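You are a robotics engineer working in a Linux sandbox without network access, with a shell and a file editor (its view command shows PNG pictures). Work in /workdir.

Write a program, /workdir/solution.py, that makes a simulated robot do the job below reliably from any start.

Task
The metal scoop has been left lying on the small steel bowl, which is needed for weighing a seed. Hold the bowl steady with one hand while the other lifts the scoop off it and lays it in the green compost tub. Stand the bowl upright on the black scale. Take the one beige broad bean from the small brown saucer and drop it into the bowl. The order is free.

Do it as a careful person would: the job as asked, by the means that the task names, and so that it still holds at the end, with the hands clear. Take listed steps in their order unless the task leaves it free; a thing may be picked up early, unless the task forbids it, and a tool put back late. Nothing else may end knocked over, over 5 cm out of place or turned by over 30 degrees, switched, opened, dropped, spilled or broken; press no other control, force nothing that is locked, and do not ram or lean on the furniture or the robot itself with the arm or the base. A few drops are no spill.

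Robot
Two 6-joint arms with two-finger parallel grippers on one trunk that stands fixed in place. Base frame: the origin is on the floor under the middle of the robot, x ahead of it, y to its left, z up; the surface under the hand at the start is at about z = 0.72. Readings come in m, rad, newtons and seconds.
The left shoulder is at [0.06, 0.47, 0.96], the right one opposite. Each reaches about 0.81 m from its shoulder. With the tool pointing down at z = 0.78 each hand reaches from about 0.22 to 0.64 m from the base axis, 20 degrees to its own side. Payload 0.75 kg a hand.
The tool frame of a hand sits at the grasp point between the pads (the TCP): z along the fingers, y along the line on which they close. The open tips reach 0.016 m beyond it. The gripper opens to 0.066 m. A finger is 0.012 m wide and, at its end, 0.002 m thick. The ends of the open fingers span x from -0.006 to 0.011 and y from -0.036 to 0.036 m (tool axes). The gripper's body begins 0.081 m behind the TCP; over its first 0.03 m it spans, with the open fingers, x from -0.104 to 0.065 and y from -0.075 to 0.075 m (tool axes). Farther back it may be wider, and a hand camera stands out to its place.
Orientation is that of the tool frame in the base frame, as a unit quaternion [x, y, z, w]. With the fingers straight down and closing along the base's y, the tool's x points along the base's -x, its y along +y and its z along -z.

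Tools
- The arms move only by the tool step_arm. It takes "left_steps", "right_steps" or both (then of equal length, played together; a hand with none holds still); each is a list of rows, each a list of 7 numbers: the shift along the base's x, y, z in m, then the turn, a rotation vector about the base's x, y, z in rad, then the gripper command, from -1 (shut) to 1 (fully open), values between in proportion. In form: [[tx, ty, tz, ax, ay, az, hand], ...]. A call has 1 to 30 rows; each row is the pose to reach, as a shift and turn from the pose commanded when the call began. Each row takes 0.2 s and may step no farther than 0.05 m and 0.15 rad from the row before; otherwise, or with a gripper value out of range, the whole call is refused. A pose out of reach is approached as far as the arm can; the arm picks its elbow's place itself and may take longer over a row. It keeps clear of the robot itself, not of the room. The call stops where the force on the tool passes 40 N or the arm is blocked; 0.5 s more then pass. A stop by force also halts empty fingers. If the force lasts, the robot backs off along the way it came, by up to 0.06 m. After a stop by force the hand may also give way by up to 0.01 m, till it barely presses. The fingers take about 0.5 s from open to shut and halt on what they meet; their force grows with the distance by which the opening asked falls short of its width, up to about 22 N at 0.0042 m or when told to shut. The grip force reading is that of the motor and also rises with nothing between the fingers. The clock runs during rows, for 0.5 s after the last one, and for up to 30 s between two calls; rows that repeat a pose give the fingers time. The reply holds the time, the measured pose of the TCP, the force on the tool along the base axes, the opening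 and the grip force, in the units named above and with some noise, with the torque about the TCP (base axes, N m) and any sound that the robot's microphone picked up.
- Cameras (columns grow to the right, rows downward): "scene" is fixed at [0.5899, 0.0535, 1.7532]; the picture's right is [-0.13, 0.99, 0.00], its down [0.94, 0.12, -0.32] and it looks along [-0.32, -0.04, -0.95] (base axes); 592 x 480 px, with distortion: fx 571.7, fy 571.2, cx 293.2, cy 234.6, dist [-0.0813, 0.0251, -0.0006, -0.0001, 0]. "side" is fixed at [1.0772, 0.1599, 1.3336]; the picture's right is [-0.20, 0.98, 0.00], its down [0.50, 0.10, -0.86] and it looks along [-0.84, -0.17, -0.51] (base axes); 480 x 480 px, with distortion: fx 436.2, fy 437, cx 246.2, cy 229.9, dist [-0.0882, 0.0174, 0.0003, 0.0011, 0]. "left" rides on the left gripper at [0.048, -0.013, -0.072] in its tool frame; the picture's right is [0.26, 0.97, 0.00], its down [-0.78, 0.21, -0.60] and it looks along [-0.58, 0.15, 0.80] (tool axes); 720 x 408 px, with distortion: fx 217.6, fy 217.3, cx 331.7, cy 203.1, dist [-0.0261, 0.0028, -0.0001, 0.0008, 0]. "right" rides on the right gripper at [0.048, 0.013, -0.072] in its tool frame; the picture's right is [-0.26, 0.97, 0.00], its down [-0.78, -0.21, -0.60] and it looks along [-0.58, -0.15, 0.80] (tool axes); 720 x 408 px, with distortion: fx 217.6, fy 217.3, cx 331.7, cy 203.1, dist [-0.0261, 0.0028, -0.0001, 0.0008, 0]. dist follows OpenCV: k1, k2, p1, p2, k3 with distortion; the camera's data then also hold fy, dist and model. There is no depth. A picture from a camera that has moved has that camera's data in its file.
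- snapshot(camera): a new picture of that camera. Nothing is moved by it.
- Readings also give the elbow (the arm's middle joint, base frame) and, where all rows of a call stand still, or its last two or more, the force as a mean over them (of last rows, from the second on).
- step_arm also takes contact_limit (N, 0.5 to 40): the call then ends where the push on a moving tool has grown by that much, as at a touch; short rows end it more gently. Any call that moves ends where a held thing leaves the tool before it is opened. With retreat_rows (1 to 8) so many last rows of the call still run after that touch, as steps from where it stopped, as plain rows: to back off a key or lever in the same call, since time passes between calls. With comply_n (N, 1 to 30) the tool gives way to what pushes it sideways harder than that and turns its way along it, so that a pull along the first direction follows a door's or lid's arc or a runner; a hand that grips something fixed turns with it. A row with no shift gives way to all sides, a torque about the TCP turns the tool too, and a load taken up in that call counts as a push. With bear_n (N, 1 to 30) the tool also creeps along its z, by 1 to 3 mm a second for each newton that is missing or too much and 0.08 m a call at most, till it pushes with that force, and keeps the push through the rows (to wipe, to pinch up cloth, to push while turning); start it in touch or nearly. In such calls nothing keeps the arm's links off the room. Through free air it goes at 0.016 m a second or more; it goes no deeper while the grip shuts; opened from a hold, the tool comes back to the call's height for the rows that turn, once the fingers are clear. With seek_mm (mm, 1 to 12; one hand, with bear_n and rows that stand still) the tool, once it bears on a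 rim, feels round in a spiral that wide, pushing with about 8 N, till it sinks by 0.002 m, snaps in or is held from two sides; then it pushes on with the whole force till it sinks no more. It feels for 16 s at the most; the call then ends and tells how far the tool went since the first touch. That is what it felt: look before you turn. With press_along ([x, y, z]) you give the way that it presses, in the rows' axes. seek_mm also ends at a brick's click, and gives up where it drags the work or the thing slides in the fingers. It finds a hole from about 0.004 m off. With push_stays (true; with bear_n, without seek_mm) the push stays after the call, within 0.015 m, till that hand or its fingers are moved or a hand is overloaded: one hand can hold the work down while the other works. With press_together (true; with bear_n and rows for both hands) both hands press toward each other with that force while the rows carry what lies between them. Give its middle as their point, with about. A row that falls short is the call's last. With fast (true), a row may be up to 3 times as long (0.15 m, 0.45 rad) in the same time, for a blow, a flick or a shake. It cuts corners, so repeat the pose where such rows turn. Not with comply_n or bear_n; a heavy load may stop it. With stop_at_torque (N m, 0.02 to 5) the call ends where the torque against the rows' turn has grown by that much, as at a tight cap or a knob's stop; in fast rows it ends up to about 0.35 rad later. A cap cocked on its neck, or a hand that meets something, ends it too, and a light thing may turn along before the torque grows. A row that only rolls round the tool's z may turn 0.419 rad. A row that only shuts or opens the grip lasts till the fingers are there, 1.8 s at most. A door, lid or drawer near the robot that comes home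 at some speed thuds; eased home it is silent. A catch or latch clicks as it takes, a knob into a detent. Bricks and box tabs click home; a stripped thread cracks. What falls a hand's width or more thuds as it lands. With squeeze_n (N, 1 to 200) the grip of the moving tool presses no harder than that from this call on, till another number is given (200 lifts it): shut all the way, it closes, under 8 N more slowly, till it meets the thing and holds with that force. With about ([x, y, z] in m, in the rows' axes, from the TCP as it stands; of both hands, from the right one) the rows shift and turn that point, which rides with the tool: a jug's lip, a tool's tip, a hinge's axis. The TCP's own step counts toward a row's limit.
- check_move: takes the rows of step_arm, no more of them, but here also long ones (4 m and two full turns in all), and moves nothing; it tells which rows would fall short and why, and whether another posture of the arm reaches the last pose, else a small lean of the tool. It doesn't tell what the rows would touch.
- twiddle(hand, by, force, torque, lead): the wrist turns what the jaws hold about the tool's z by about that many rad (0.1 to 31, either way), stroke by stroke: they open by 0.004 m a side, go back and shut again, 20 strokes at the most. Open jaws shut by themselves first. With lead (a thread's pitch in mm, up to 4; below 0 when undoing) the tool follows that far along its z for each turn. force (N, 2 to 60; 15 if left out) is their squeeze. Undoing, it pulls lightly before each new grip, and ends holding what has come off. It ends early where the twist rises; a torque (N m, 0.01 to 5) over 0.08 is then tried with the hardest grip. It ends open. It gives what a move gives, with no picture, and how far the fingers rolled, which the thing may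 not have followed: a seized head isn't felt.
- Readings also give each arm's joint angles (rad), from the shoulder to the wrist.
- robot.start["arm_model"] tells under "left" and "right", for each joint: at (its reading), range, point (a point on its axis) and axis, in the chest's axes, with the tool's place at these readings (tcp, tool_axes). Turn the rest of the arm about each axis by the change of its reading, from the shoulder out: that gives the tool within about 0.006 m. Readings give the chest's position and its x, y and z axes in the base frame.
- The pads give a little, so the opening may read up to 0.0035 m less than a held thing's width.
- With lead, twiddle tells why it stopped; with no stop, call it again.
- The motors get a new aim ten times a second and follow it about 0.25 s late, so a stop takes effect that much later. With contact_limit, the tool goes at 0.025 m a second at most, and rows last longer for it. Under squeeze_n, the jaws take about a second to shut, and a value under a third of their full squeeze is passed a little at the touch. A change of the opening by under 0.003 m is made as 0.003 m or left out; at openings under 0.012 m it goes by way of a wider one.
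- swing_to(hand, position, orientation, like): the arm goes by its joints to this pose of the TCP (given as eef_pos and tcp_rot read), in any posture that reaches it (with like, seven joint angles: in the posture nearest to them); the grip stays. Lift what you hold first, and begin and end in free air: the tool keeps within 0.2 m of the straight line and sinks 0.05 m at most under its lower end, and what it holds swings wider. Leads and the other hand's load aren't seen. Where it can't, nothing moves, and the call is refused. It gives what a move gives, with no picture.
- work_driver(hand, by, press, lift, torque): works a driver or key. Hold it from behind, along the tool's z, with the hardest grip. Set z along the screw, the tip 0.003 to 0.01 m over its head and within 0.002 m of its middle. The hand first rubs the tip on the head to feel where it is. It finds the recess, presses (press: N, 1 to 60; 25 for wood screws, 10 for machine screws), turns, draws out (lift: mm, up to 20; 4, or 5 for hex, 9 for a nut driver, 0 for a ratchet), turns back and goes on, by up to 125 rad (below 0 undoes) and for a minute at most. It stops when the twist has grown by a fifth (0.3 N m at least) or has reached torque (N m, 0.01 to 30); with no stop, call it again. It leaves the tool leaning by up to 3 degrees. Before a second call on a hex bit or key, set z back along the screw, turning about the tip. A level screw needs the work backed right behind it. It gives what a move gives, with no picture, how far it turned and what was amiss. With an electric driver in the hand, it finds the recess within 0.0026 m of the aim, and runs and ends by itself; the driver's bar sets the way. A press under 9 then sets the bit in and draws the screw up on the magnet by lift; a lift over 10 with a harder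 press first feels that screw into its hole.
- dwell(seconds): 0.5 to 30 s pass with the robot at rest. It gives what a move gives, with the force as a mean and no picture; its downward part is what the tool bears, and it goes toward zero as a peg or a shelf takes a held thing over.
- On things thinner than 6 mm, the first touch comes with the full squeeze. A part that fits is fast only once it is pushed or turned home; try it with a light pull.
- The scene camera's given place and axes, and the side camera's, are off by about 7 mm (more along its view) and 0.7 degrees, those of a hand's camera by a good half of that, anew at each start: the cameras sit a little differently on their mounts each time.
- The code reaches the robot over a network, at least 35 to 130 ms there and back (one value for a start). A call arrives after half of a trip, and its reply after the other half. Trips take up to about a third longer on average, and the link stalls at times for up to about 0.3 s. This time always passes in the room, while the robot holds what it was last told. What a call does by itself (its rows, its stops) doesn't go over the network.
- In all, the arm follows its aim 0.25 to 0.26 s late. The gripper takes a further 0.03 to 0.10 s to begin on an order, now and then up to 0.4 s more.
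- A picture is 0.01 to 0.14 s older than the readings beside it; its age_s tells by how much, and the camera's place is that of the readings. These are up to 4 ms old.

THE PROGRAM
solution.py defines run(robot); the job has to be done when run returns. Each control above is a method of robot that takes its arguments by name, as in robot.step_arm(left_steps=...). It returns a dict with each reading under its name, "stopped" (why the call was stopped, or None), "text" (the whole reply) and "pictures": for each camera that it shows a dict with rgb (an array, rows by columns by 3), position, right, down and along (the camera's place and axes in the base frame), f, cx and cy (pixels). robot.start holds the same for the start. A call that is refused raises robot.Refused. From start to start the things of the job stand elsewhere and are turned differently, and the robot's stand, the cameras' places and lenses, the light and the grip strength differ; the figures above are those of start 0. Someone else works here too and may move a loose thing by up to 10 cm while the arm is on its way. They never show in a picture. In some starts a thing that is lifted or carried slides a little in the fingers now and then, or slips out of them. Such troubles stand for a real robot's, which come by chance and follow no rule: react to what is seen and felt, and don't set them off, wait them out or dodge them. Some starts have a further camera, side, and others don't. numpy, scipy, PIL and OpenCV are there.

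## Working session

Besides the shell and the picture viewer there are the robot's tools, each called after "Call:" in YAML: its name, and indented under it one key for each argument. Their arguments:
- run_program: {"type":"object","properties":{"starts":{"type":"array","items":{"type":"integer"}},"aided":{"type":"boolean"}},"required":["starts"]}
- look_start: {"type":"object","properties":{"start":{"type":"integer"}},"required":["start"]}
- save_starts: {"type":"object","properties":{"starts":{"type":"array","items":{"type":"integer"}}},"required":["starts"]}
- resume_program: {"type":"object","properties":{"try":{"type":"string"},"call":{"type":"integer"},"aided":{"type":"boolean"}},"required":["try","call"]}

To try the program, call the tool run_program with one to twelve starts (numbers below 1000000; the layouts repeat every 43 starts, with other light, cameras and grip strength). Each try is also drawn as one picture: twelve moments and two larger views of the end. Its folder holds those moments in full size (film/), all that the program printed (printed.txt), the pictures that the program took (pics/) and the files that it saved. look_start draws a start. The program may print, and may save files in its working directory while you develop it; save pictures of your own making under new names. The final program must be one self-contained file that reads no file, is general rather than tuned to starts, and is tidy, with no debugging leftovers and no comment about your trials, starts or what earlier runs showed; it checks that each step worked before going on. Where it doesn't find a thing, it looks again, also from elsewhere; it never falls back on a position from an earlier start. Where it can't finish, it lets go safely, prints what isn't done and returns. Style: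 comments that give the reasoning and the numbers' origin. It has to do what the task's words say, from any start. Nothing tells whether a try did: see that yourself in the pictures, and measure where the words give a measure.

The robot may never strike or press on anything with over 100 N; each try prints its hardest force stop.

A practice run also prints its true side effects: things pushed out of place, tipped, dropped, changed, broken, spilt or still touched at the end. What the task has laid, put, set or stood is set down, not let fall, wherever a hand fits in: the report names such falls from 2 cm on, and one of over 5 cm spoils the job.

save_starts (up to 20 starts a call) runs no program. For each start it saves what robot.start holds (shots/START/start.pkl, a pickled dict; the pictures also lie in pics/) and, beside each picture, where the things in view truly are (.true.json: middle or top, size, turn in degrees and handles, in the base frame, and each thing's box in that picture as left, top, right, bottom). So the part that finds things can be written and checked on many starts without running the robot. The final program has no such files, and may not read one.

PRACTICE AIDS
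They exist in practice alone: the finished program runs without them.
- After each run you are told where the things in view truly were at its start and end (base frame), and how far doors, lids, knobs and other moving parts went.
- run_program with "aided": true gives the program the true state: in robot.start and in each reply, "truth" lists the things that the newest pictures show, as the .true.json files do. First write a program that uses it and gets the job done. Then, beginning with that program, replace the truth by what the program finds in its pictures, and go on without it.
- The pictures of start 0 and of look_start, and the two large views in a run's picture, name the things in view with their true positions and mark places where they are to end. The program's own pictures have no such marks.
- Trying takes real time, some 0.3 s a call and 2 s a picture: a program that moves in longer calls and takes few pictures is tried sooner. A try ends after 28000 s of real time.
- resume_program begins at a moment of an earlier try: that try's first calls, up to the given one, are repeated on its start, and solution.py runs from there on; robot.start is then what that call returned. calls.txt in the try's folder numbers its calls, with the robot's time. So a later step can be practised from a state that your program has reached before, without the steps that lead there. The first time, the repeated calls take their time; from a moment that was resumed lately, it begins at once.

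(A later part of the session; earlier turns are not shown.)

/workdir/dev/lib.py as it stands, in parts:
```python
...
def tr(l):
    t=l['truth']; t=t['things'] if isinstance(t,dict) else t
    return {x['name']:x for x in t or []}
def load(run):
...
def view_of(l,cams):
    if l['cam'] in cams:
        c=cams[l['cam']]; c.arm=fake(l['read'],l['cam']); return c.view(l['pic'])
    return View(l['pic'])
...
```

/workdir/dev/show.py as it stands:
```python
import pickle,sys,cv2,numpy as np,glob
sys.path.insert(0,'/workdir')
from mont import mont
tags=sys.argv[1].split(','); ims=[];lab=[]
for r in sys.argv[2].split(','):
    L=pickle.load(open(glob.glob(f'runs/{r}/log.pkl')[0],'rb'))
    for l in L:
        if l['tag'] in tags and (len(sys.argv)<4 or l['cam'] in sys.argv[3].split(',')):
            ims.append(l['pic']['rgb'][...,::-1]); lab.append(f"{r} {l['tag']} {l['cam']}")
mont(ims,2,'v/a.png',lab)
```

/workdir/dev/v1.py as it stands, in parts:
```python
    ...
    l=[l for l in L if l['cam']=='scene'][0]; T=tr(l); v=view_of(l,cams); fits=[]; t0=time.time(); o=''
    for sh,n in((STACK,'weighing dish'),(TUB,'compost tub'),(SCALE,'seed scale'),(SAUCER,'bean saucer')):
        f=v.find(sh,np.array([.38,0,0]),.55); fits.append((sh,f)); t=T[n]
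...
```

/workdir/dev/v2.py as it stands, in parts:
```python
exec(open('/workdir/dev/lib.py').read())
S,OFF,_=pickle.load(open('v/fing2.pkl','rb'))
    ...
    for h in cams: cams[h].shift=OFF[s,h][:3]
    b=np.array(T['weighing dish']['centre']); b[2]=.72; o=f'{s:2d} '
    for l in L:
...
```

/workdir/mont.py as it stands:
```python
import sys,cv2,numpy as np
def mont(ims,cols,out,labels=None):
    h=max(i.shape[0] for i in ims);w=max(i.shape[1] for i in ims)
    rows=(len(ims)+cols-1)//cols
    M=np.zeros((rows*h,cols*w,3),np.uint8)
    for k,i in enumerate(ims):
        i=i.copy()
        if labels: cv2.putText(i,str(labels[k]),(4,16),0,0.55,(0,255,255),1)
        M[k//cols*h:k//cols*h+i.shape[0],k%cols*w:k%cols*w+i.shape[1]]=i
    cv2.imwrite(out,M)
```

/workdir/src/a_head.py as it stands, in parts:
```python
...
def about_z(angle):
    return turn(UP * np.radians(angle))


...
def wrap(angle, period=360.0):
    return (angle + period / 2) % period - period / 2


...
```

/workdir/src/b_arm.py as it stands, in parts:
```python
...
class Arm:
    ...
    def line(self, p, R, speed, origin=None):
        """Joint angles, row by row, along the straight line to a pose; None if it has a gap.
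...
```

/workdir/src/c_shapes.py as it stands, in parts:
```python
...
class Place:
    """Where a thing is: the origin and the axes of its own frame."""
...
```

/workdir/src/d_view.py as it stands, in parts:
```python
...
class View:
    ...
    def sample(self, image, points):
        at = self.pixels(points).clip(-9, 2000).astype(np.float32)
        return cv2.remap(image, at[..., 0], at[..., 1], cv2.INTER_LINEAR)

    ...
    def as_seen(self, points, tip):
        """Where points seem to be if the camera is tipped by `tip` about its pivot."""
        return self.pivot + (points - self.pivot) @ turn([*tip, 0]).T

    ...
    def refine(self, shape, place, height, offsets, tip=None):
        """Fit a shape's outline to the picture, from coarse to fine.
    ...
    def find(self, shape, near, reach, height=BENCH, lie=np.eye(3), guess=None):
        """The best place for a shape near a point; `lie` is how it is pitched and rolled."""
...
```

View /workdir/start0/pics/000_scene.png

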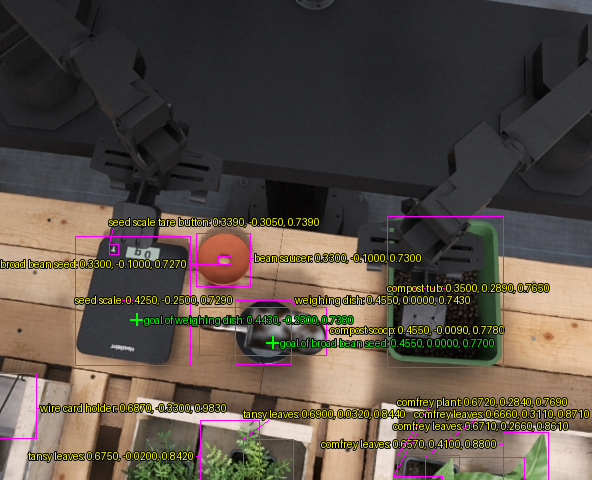

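View /workdir/v/a.png

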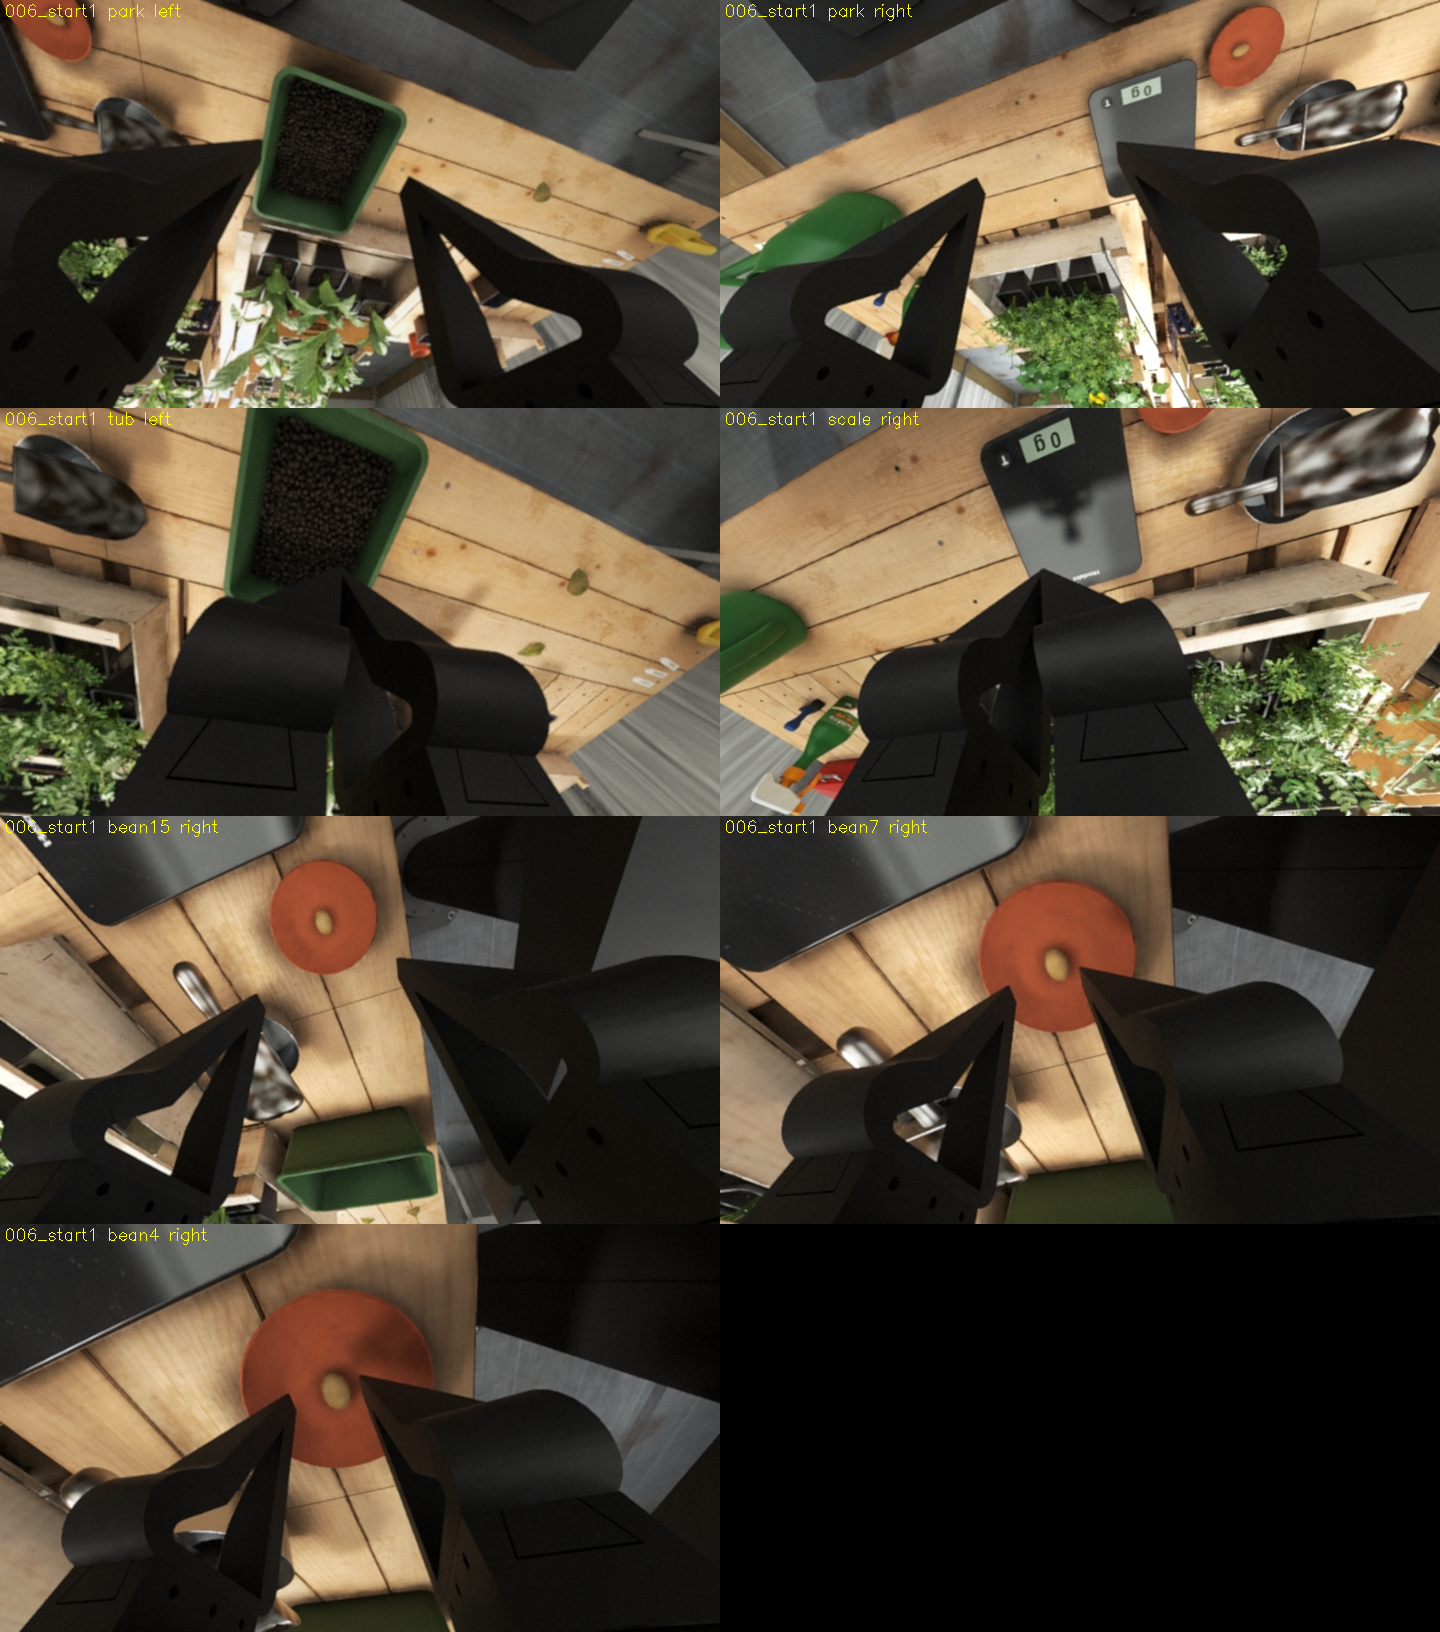

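View /workdir/v/b.png

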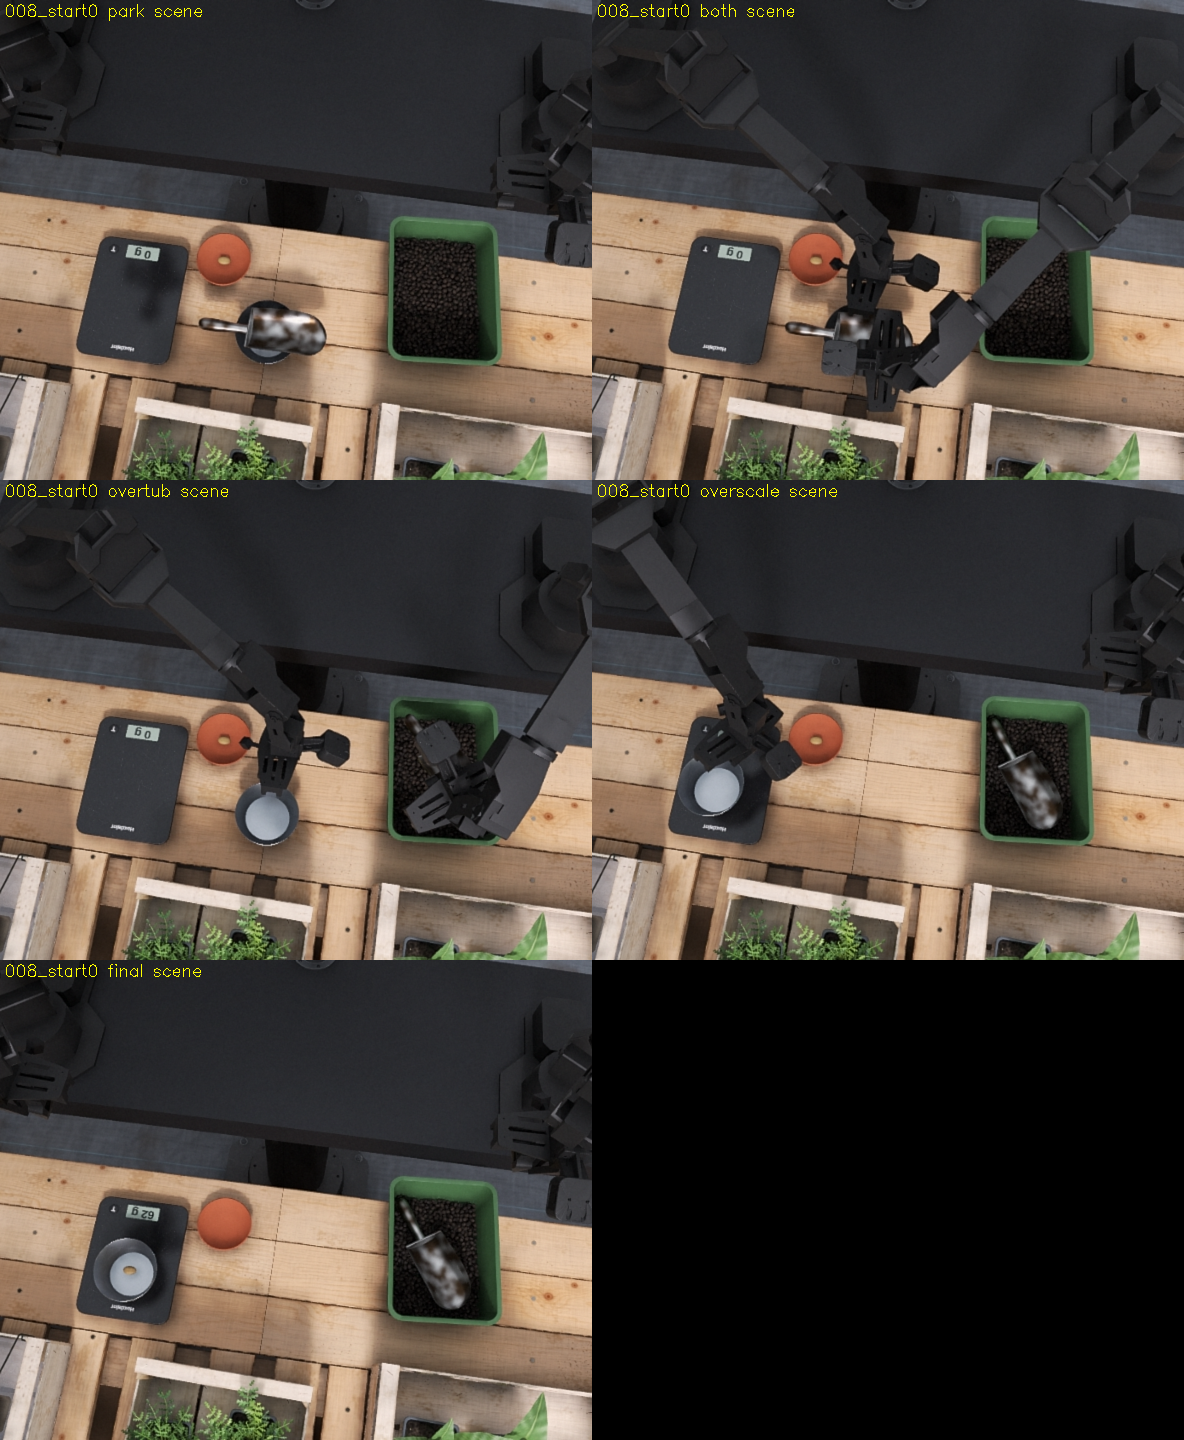

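```bash
cd /workdir && python dev/show.py bowl13,bowl20,bowlheld,scoop13,scoop25,scoopheld,scooplift2,overtub,intub,laid 008_start0 left,right && cp v/a.png v/b.png && python dev/show.py bowlheld4,bowllift,overscale,stood,stood2,beanheld,beanlift,overbowl,dropped,final 008_start0 left,right; sed -n 120,200p runs/008_start0/printed.txt | grep -v '#'
```

```text
  r t=106 to [400.6   1.2 815. ] err [ 0.6 -1.6 -0.4] deg [-0.4  0.3 -0.5] bias [ 10. -13.   0. -33. -12.  29.] way [-1 -1 -1  1  1 -1] F [-2.3 -1.2 -8.6] gap 2.2
  r t=111 to [ 399.1 -217.8  818. ] err [-0.   1.3  6.2] deg [ 0.8 -0.7  0.7] bias [  9.   8. -11. -31.  -1.  35.] way [-1 -1  1 -1 -1  1] F [ 9.9 11.9 -6.1] gap 2.2
  r t=112 to [ 399.1 -217.8  818. ] err [-0.  -1.  -3.9] deg [-0.2  0.4 -0.4] bias [ 11.  -3.  -7. -34.  -2.  32.] way [-1  1 -1  1  1  1] F [-9.8 -9.6  1. ] gap 2.2
  r t=114 to [ 399.1 -217.8  818. ] err [-0.9  0.6  3.8] deg [-0.3 -0.1  0.7] bias [  6.   6.  -9. -31. -10.  41.] way [ 1 -1  1 -1  1 -1] F [10.5  9.1 -6.6] gap 2.2
  r t=115 to [ 399.1 -217.8  818. ] err [ 1.8  0.3 -3.5] deg [ 0.5 -0.1 -0.7] bias [ 11.  -3.  -6. -31.   2.  29.] way [-1  1 -1  1 -1  1] F [-10.1  -9.5   2.6] gap 2.2
  r t=117 to [ 399.1 -217.8  798. ] err [-3.7 -1.4 -1.9] deg [-0.4  0.3  0.4] bias [  6.  -2. -18. -29.   4.  28.] way [ 1  1  1 -1 -1  1] F [2.2 1.7 5.6] gap 2.2
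    lower 2 behind 1.3 [ 402.7 -215.4  797.3] [-9.6 -9.9  2.6]
    lower 4 behind -0.2 [ 399.1 -217.9  793.8] [2.8 2.4 5.5]
    lower 6 behind -0.1 [ 399.1 -218.   791.9] [2.2 2.6 5.6]
    lower 8 behind 1.5 [ 401.  -215.4  791.5] [-8.7 -8.9  3.9]
    lower 10 behind -0.3 [ 398.2 -217.7  787.7] [2.3 3.3 3.8]
    lower 12 behind 1.5 [ 400.7 -215.4  787.5] [-9.6 -8.6  5.3]
    lower 14 behind 3.0 [ 400.6 -215.1  787. ] [6.4 6.6 7.6]
    lower 16 behind 4.7 [ 400.8 -215.2  786.7] [3.7 8.1 8.8]
    lower 18 behind 6.7 [ 400.9 -215.2  786.7] [ 0.9  5.  13.1]
touch True
  r t=131 to [ 386.1 -210.2  826.8] err [3.8 3.4 8.1] deg [ 0.6 -0.7  0.2] bias [  7.  10.  -5. -30.  -3.  35.] way [ 1 -1 -1  1  1 -1] F [-0.2 -2.5 -9.5] gap 18.2
  r t=133 to [ 389.9 -206.8  894.9] err [0.7 1.  0.8] deg [-0.   0.   0.2] bias [  7.   8.   1. -31.  -7.  39.] way [ 1 -1 -1  1  1 -1] F [-0.2 -1.  -9.2] gap 18.2
  r t=136 to [ 330. -100.  843.] err [-1.3 -5.3 -9.5] deg [-1.8  1.  -1. ] bias [  9. -14.   3. -26. -22.  22.] way [ 1  1 -1  1  1 -1] F [ -9.8 -14.1   1.4] gap 30.2
  r t=138 to [ 330. -100.  778.] err [-3.  -2.3 -1.3] deg [-0.1  0.4  0.3] bias [  9. -10. -10. -32. -18.  32.] way [ 1  1  1  1 -1 -1] F [2.6 4.5 5.5] gap 30.2
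  r t=140 to [ 330. -100.  778.] err [1.1 1.  1.2] deg [-0.2 -0.2 -0.1] bias [  9. -12.  -2. -27. -25.  26.] way [ 1  1 -1 -1  1  1] F [ -7.7 -11.7   3.5] gap 30.2
  r t=141 to [ 330. -100.  778.] err [1.1 0.8 3.7] deg [ 0.6 -0.5  0.2] bias [ 10.   0.  -9. -27. -15.  30.] way [-1 -1  1  1 -1 -1] F [ 9.8 14.2 -6.7] gap 30.2
  r t=142 to [ 330. -100.  778.] err [-0.8 -1.  -3.3] deg [-0.3  0.5 -0.6] bias [ 10.  -9.  -6. -31. -19.  23.] way [-1  1 -1  1  1  1] F [-10.1 -13.2   2.9] gap 30.2
  r t=144 to [ 330. -100.  751.] err [-0.7 -1.2 -1.9] deg [-0.2  0.1  0.6] bias [ 10. -11.  -9. -29. -18.  32.] way [ 1  1  1 -1 -1 -1] F [1.6 1.8 6.4] gap 30.2
  r t=146 to [ 330. -100.  751.] err [1.7 4.6 6.1] deg [ 0.6 -0.5 -0.2] bias [  7.  -3.   1. -29. -22.  26.] way [ 1 -1 -1  1  1  1] F [-1.  -2.7 -9.3] gap 30.2
  r t=147 to [ 330. -100.  751.] err [-2.1 -5.  -5.9] deg [-0.2  0.4 -0.2] bias [ 11.  -7. -17. -33.  -7.  31.] way [-1  1  1  1 -1 -1] F [2.  4.6 4.7] gap 30.2
  r t=149 to [ 330. -100.  751.] err [2.3 4.  6. ] deg [ 0.2 -0.5  0.2] bias [  8.  -1.  -2. -26. -21.  26.] way [ 1 -1 -1 -1  1  1] F [-1.4 -3.2 -7.5] gap 30.2
    lower 2 behind -5.4 [ 327.9 -104.7  743.6] [2.6 3.7 4.8]
    lower 4 behind -3.9 [ 327.8 -102.3  743.1] [ -8.9 -13.    4.2]
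    lower 6 behind 0.5 [330.4 -98.4 745.5] [ 0.5  0.3 -6.9]
    lower 8 behind -1.9 [330.7 -98.  741.1] [-0.4 -2.3  6.8]
    lower 10 behind 0.0 [330.8 -98.1 741. ] [-1.1  1.9  4.6]
    lower 12 behind 2.0 [330.9 -98.2 741. ] [-1.2  0.8  8.5]
    lower 14 behind 3.9 [330.9 -98.2 740.9] [-5.5 -6.2 12.6]
    lower 16 behind 5.7 [331.9 -98.  740.7] [-5.6 -5.1 20.1]
touch True
bean gap 0.0146
  r t=164 to [ 330. -100.  833.] err [1.9 1.  0. ] deg [ 0.2 -0.2 -0.5] bias [  9.  -5.   4. -26. -19.  19.] way [ 1 -1 -1 -1  1  1] F [-0.3 -2.5 -8.3] gap 14.3
  r t=168 to [ 453. -246.  836.] err [-0.9 -2.  -4.3] deg [-0.6  0.9  0.3] bias [ 12.  -5.  10. -26. -31.  26.] way [-1  1 -1 -1  1 -1] F [-14.6  -7.9   1.3] gap 14.3
  r t=171 to [ 453. -246.  766.] err [-6.3 -0.6 -6.6] deg [-0.5  0.8  0.2] bias [  6. -13.  -3. -25. -26.  23.] way [ 1  1  1  1 -1  1] F [4.  2.1 5.2] gap 14.3
```

View /workdir/v/b.png

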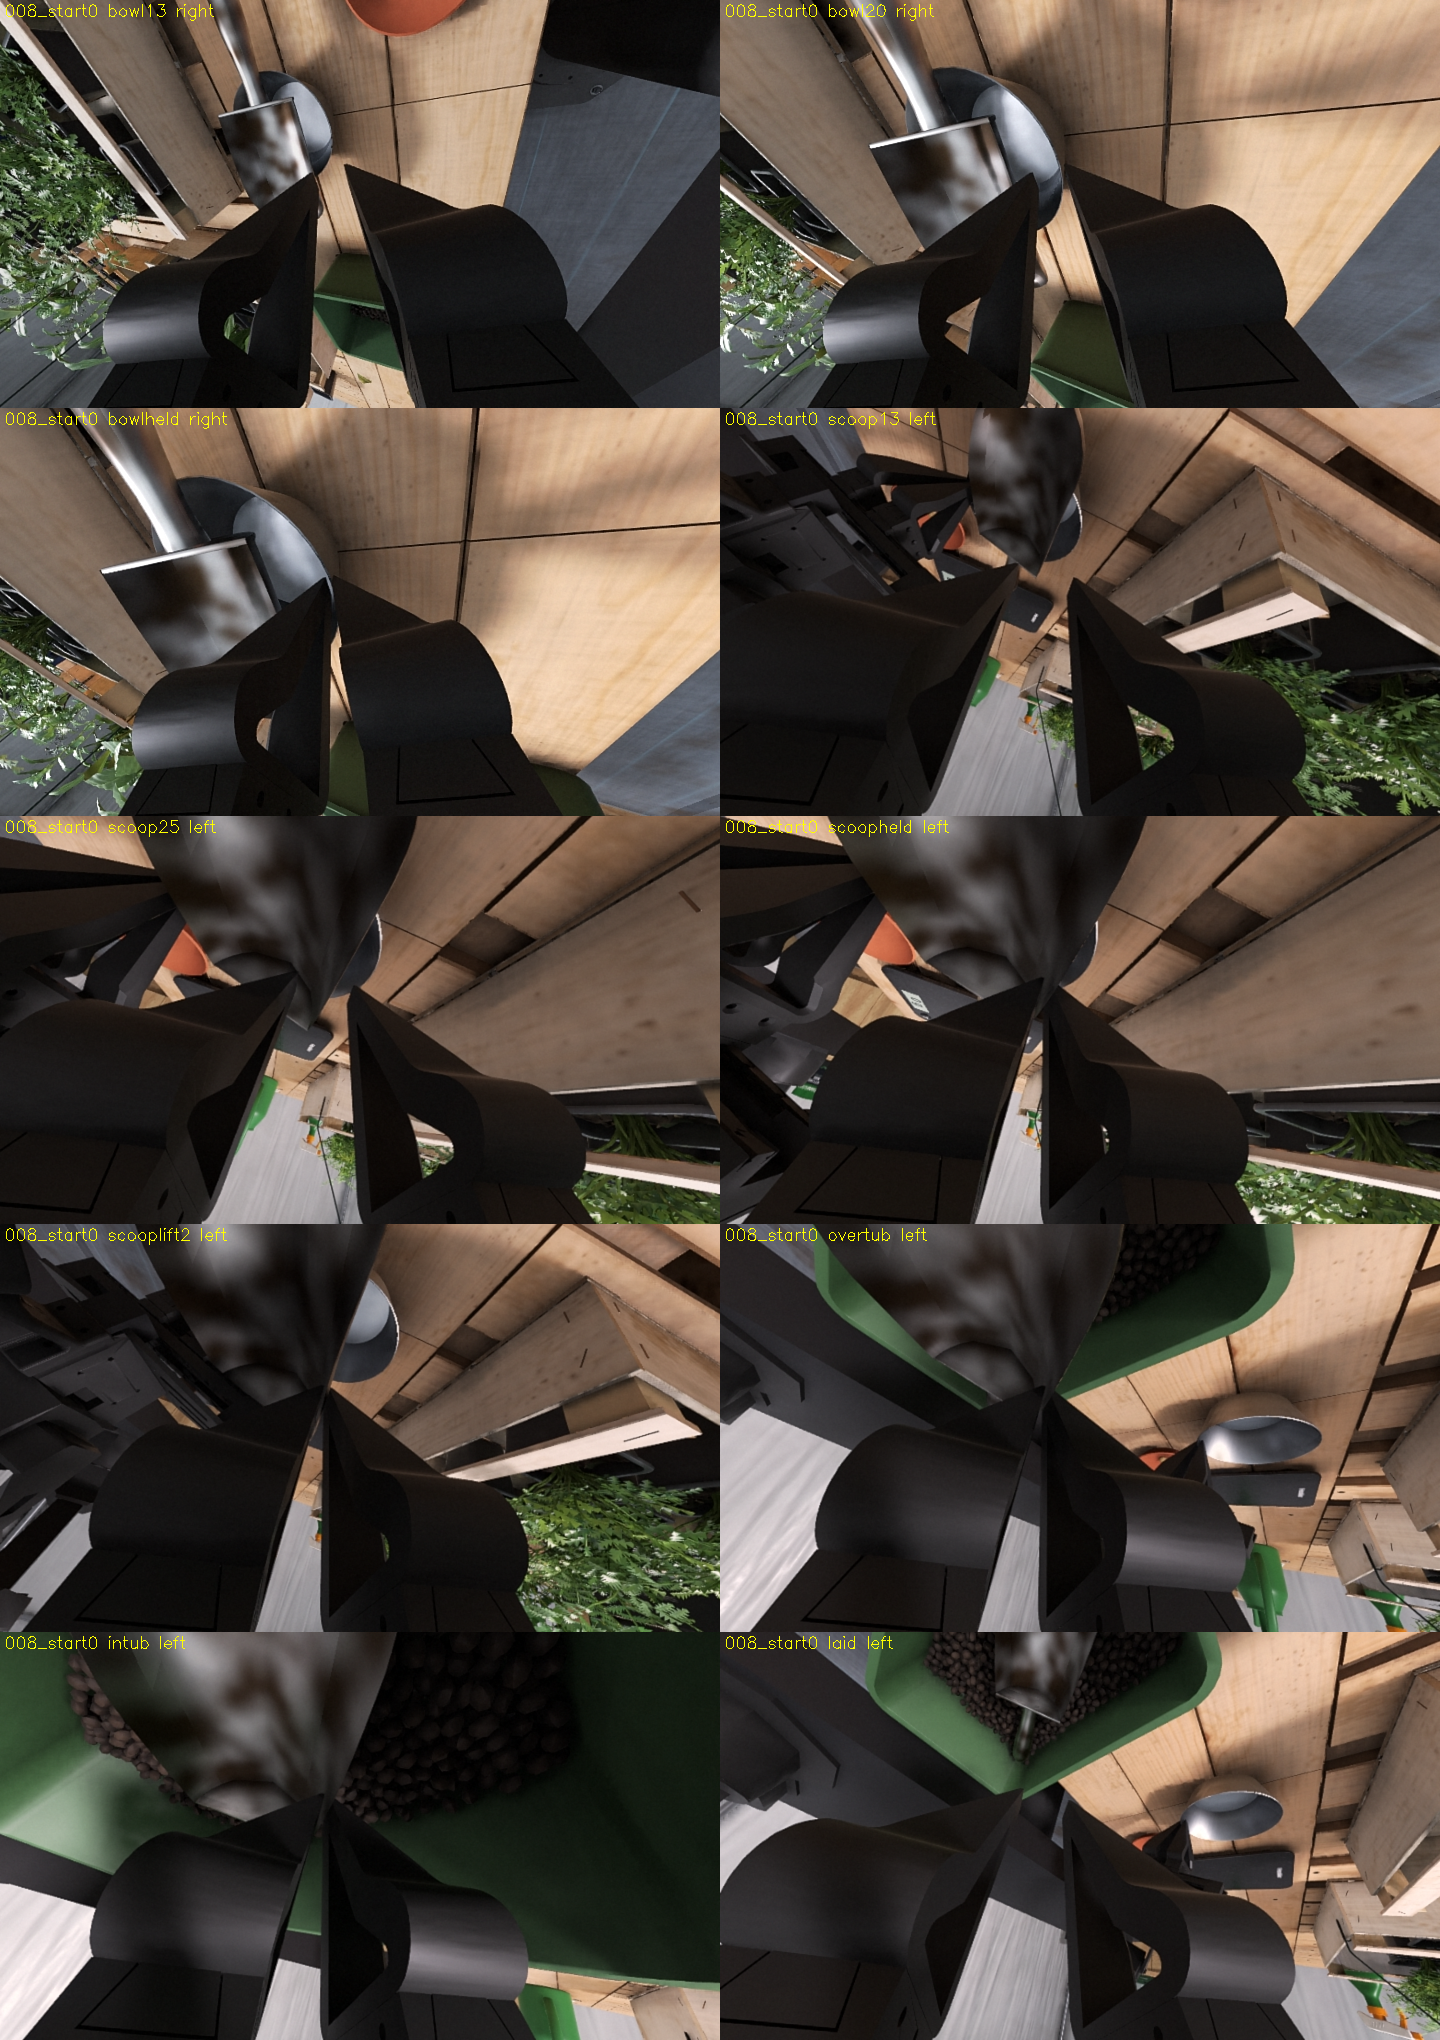

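View /workdir/v/a.png

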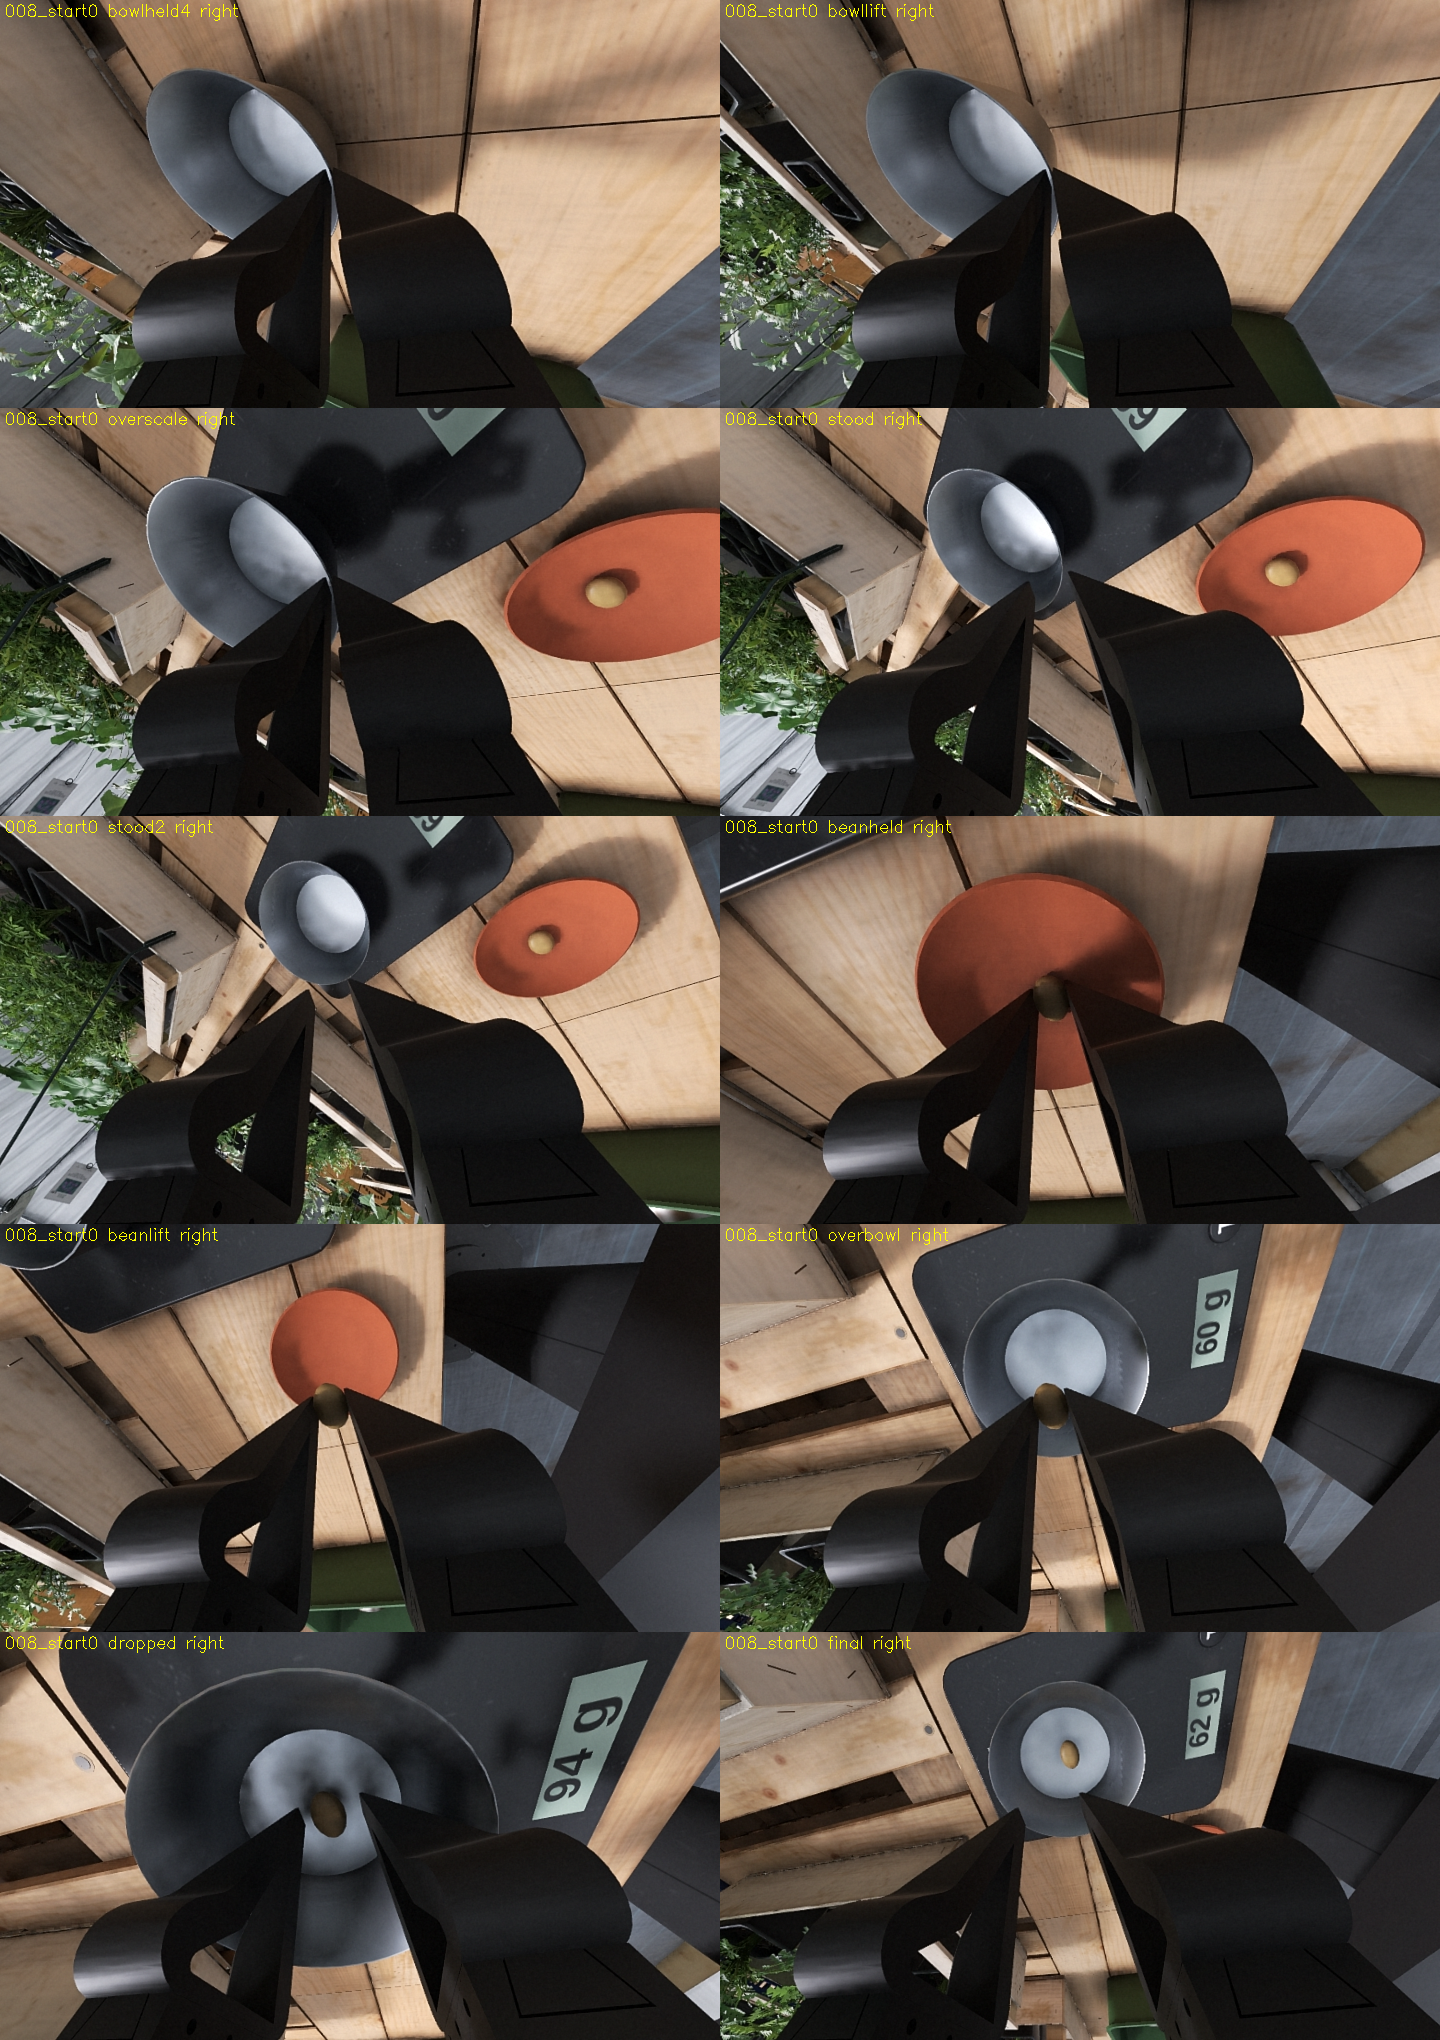

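```bash
cd /workdir && cat > dev/m1.py <<'EOF'
exec(open('/workdir/dev/lib.py').read())
L,cams=load('008_start0')
for k,v in tr(L[0]).items():
    if any(w in k for w in('scale','bean','dish','scoop','tub')): print(k,{a:b for a,b in v.items() if a not in('name','box')})
def ortho(v,pl,z,half,cell=0.0005):
    s=np.arange(-half,half,cell); xs,ys=np.meshgrid(s,s)
    P=pl.of(np.dstack([xs,ys,np.full(xs.shape,z)]).reshape(-1,3)).reshape(*xs.shape,3)
    im=v.sample(v.rgb,v.as_seen(P,pl.tip))[...,::-1].clip(0,255); im=(255*(im/255)**.7).astype(np.uint8).copy()
    for g in np.arange(-.12,.121,.02):
        i=int(round((g+half)/cell)); 
        if 0<=i<len(s): cv2.line(im,(i,0),(i,8),(0,255,255)); cv2.line(im,(0,i),(8,i),(0,255,255)); cv2.putText(im,f'{g*1000:.0f}',(i-10,22),0,.35,(0,255,255)); cv2.putText(im,f'{g*1000:.0f}',(10,i+4),0,.35,(0,255,255))
    return im
ims=[]
for run,tag in(('006_start1','scale'),('006_start4','scale')):
    L,cams=load(run); l=[l for l in L if l['tag']==tag][0]; v=view_of(l,cams); T=tr(L[0]); c=np.array(T['seed scale']['centre'])
    f=v.find(SCALE,c,.1); f.R=about_z(wrap(f.yaw,180)); print(f.p,c,f.yaw,T['seed scale']['yaw'],f.quality,np.degrees(f.tip)); ims.append(ortho(v,f,.018,.13))
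L,cams=load('008_start0')
for tag in('final',):
    l=[l for l in L if l['tag']==tag and l['cam']=='right'][0]; v=view_of(l,cams); c=np.array(tr(l)['weighing dish']['centre'])
    f=v.refine(BOWL,Place([*c[:2],.738],np.eye(3)),.738,[12,6,3,1.5]); print(f.p,c,f.quality,np.degrees(f.tip)); ims.append(ortho(v,f,.046,.065,.00025)); ims.append(ortho(v,f,.002,.065,.00025))
mont(ims,2,'v/a.png')
EOF
python dev/m1.py
```

```text
weighing dish {'centre': [0.455, 0.0, 0.743], 'size': [0.11, 0.107, 0.046], 'yaw': -90.0, 'tilt': 0, 'foot_top_z': [0.72, 0.766]}
compost scoop {'centre': [0.455, -0.009, 0.778], 'size': [0.219, 0.075, 0.041], 'yaw': -89.0, 'tilt': 9, 'foot_top_z': [0.74, 0.816], 'handles': [[0.457, -0.075, 0.773]]}
compost tub {'centre': [0.35, 0.289, 0.765], 'size': [0.24, 0.18, 0.09], 'yaw': -176.0, 'tilt': 0, 'foot_top_z': [0.72, 0.81]}
seed scale pan {'top': [0.443, -0.25, 0.738], 'size': [0.146, 0.14], 'yaw': -90.0}
broad bean seed {'centre': [0.33, -0.1, 0.727], 'size': [0.024, 0.015, 0.007], 'yaw': -90.0, 'tilt': 0, 'foot_top_z': [0.724, 0.731]}
seed scale tare button {'centre': [0.339, -0.305, 0.739], 'handles': [[0.339, -0.305, 0.741]], 'moves': 'slides', 'axis': [0.0, 0.0, -1.0], 'now': -0.0, 'shut_open': [0.0, 0.002]}
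seed scale {'centre': [0.425, -0.25, 0.729], 'size': [0.17, 0.22, 0.018], 'yaw': -90.0, 'tilt': 0, 'foot_top_z': [0.72, 0.738]}
bean saucer {'centre': [0.33, -0.1, 0.73], 'size': [0.1, 0.098, 0.021], 'yaw': -90.0, 'tilt': 0, 'foot_top_z': [0.72, 0.741]}
[ 0.4 -0.2  0.7] [ 0.4 -0.2  0.7] 3.75211046213363 -90.0 0.7992035307488455 [-0.2 -1. ]
[ 0.4 -0.3  0.7] [ 0.4 -0.3  0.7] -3.401892450995774 -90.0 0.795726614653087 [ 0.  -0.4]
[ 0.5 -0.3  0.7] [ 0.5 -0.2  0.8] 0.23580842329250204 [-0.   0.2]
```

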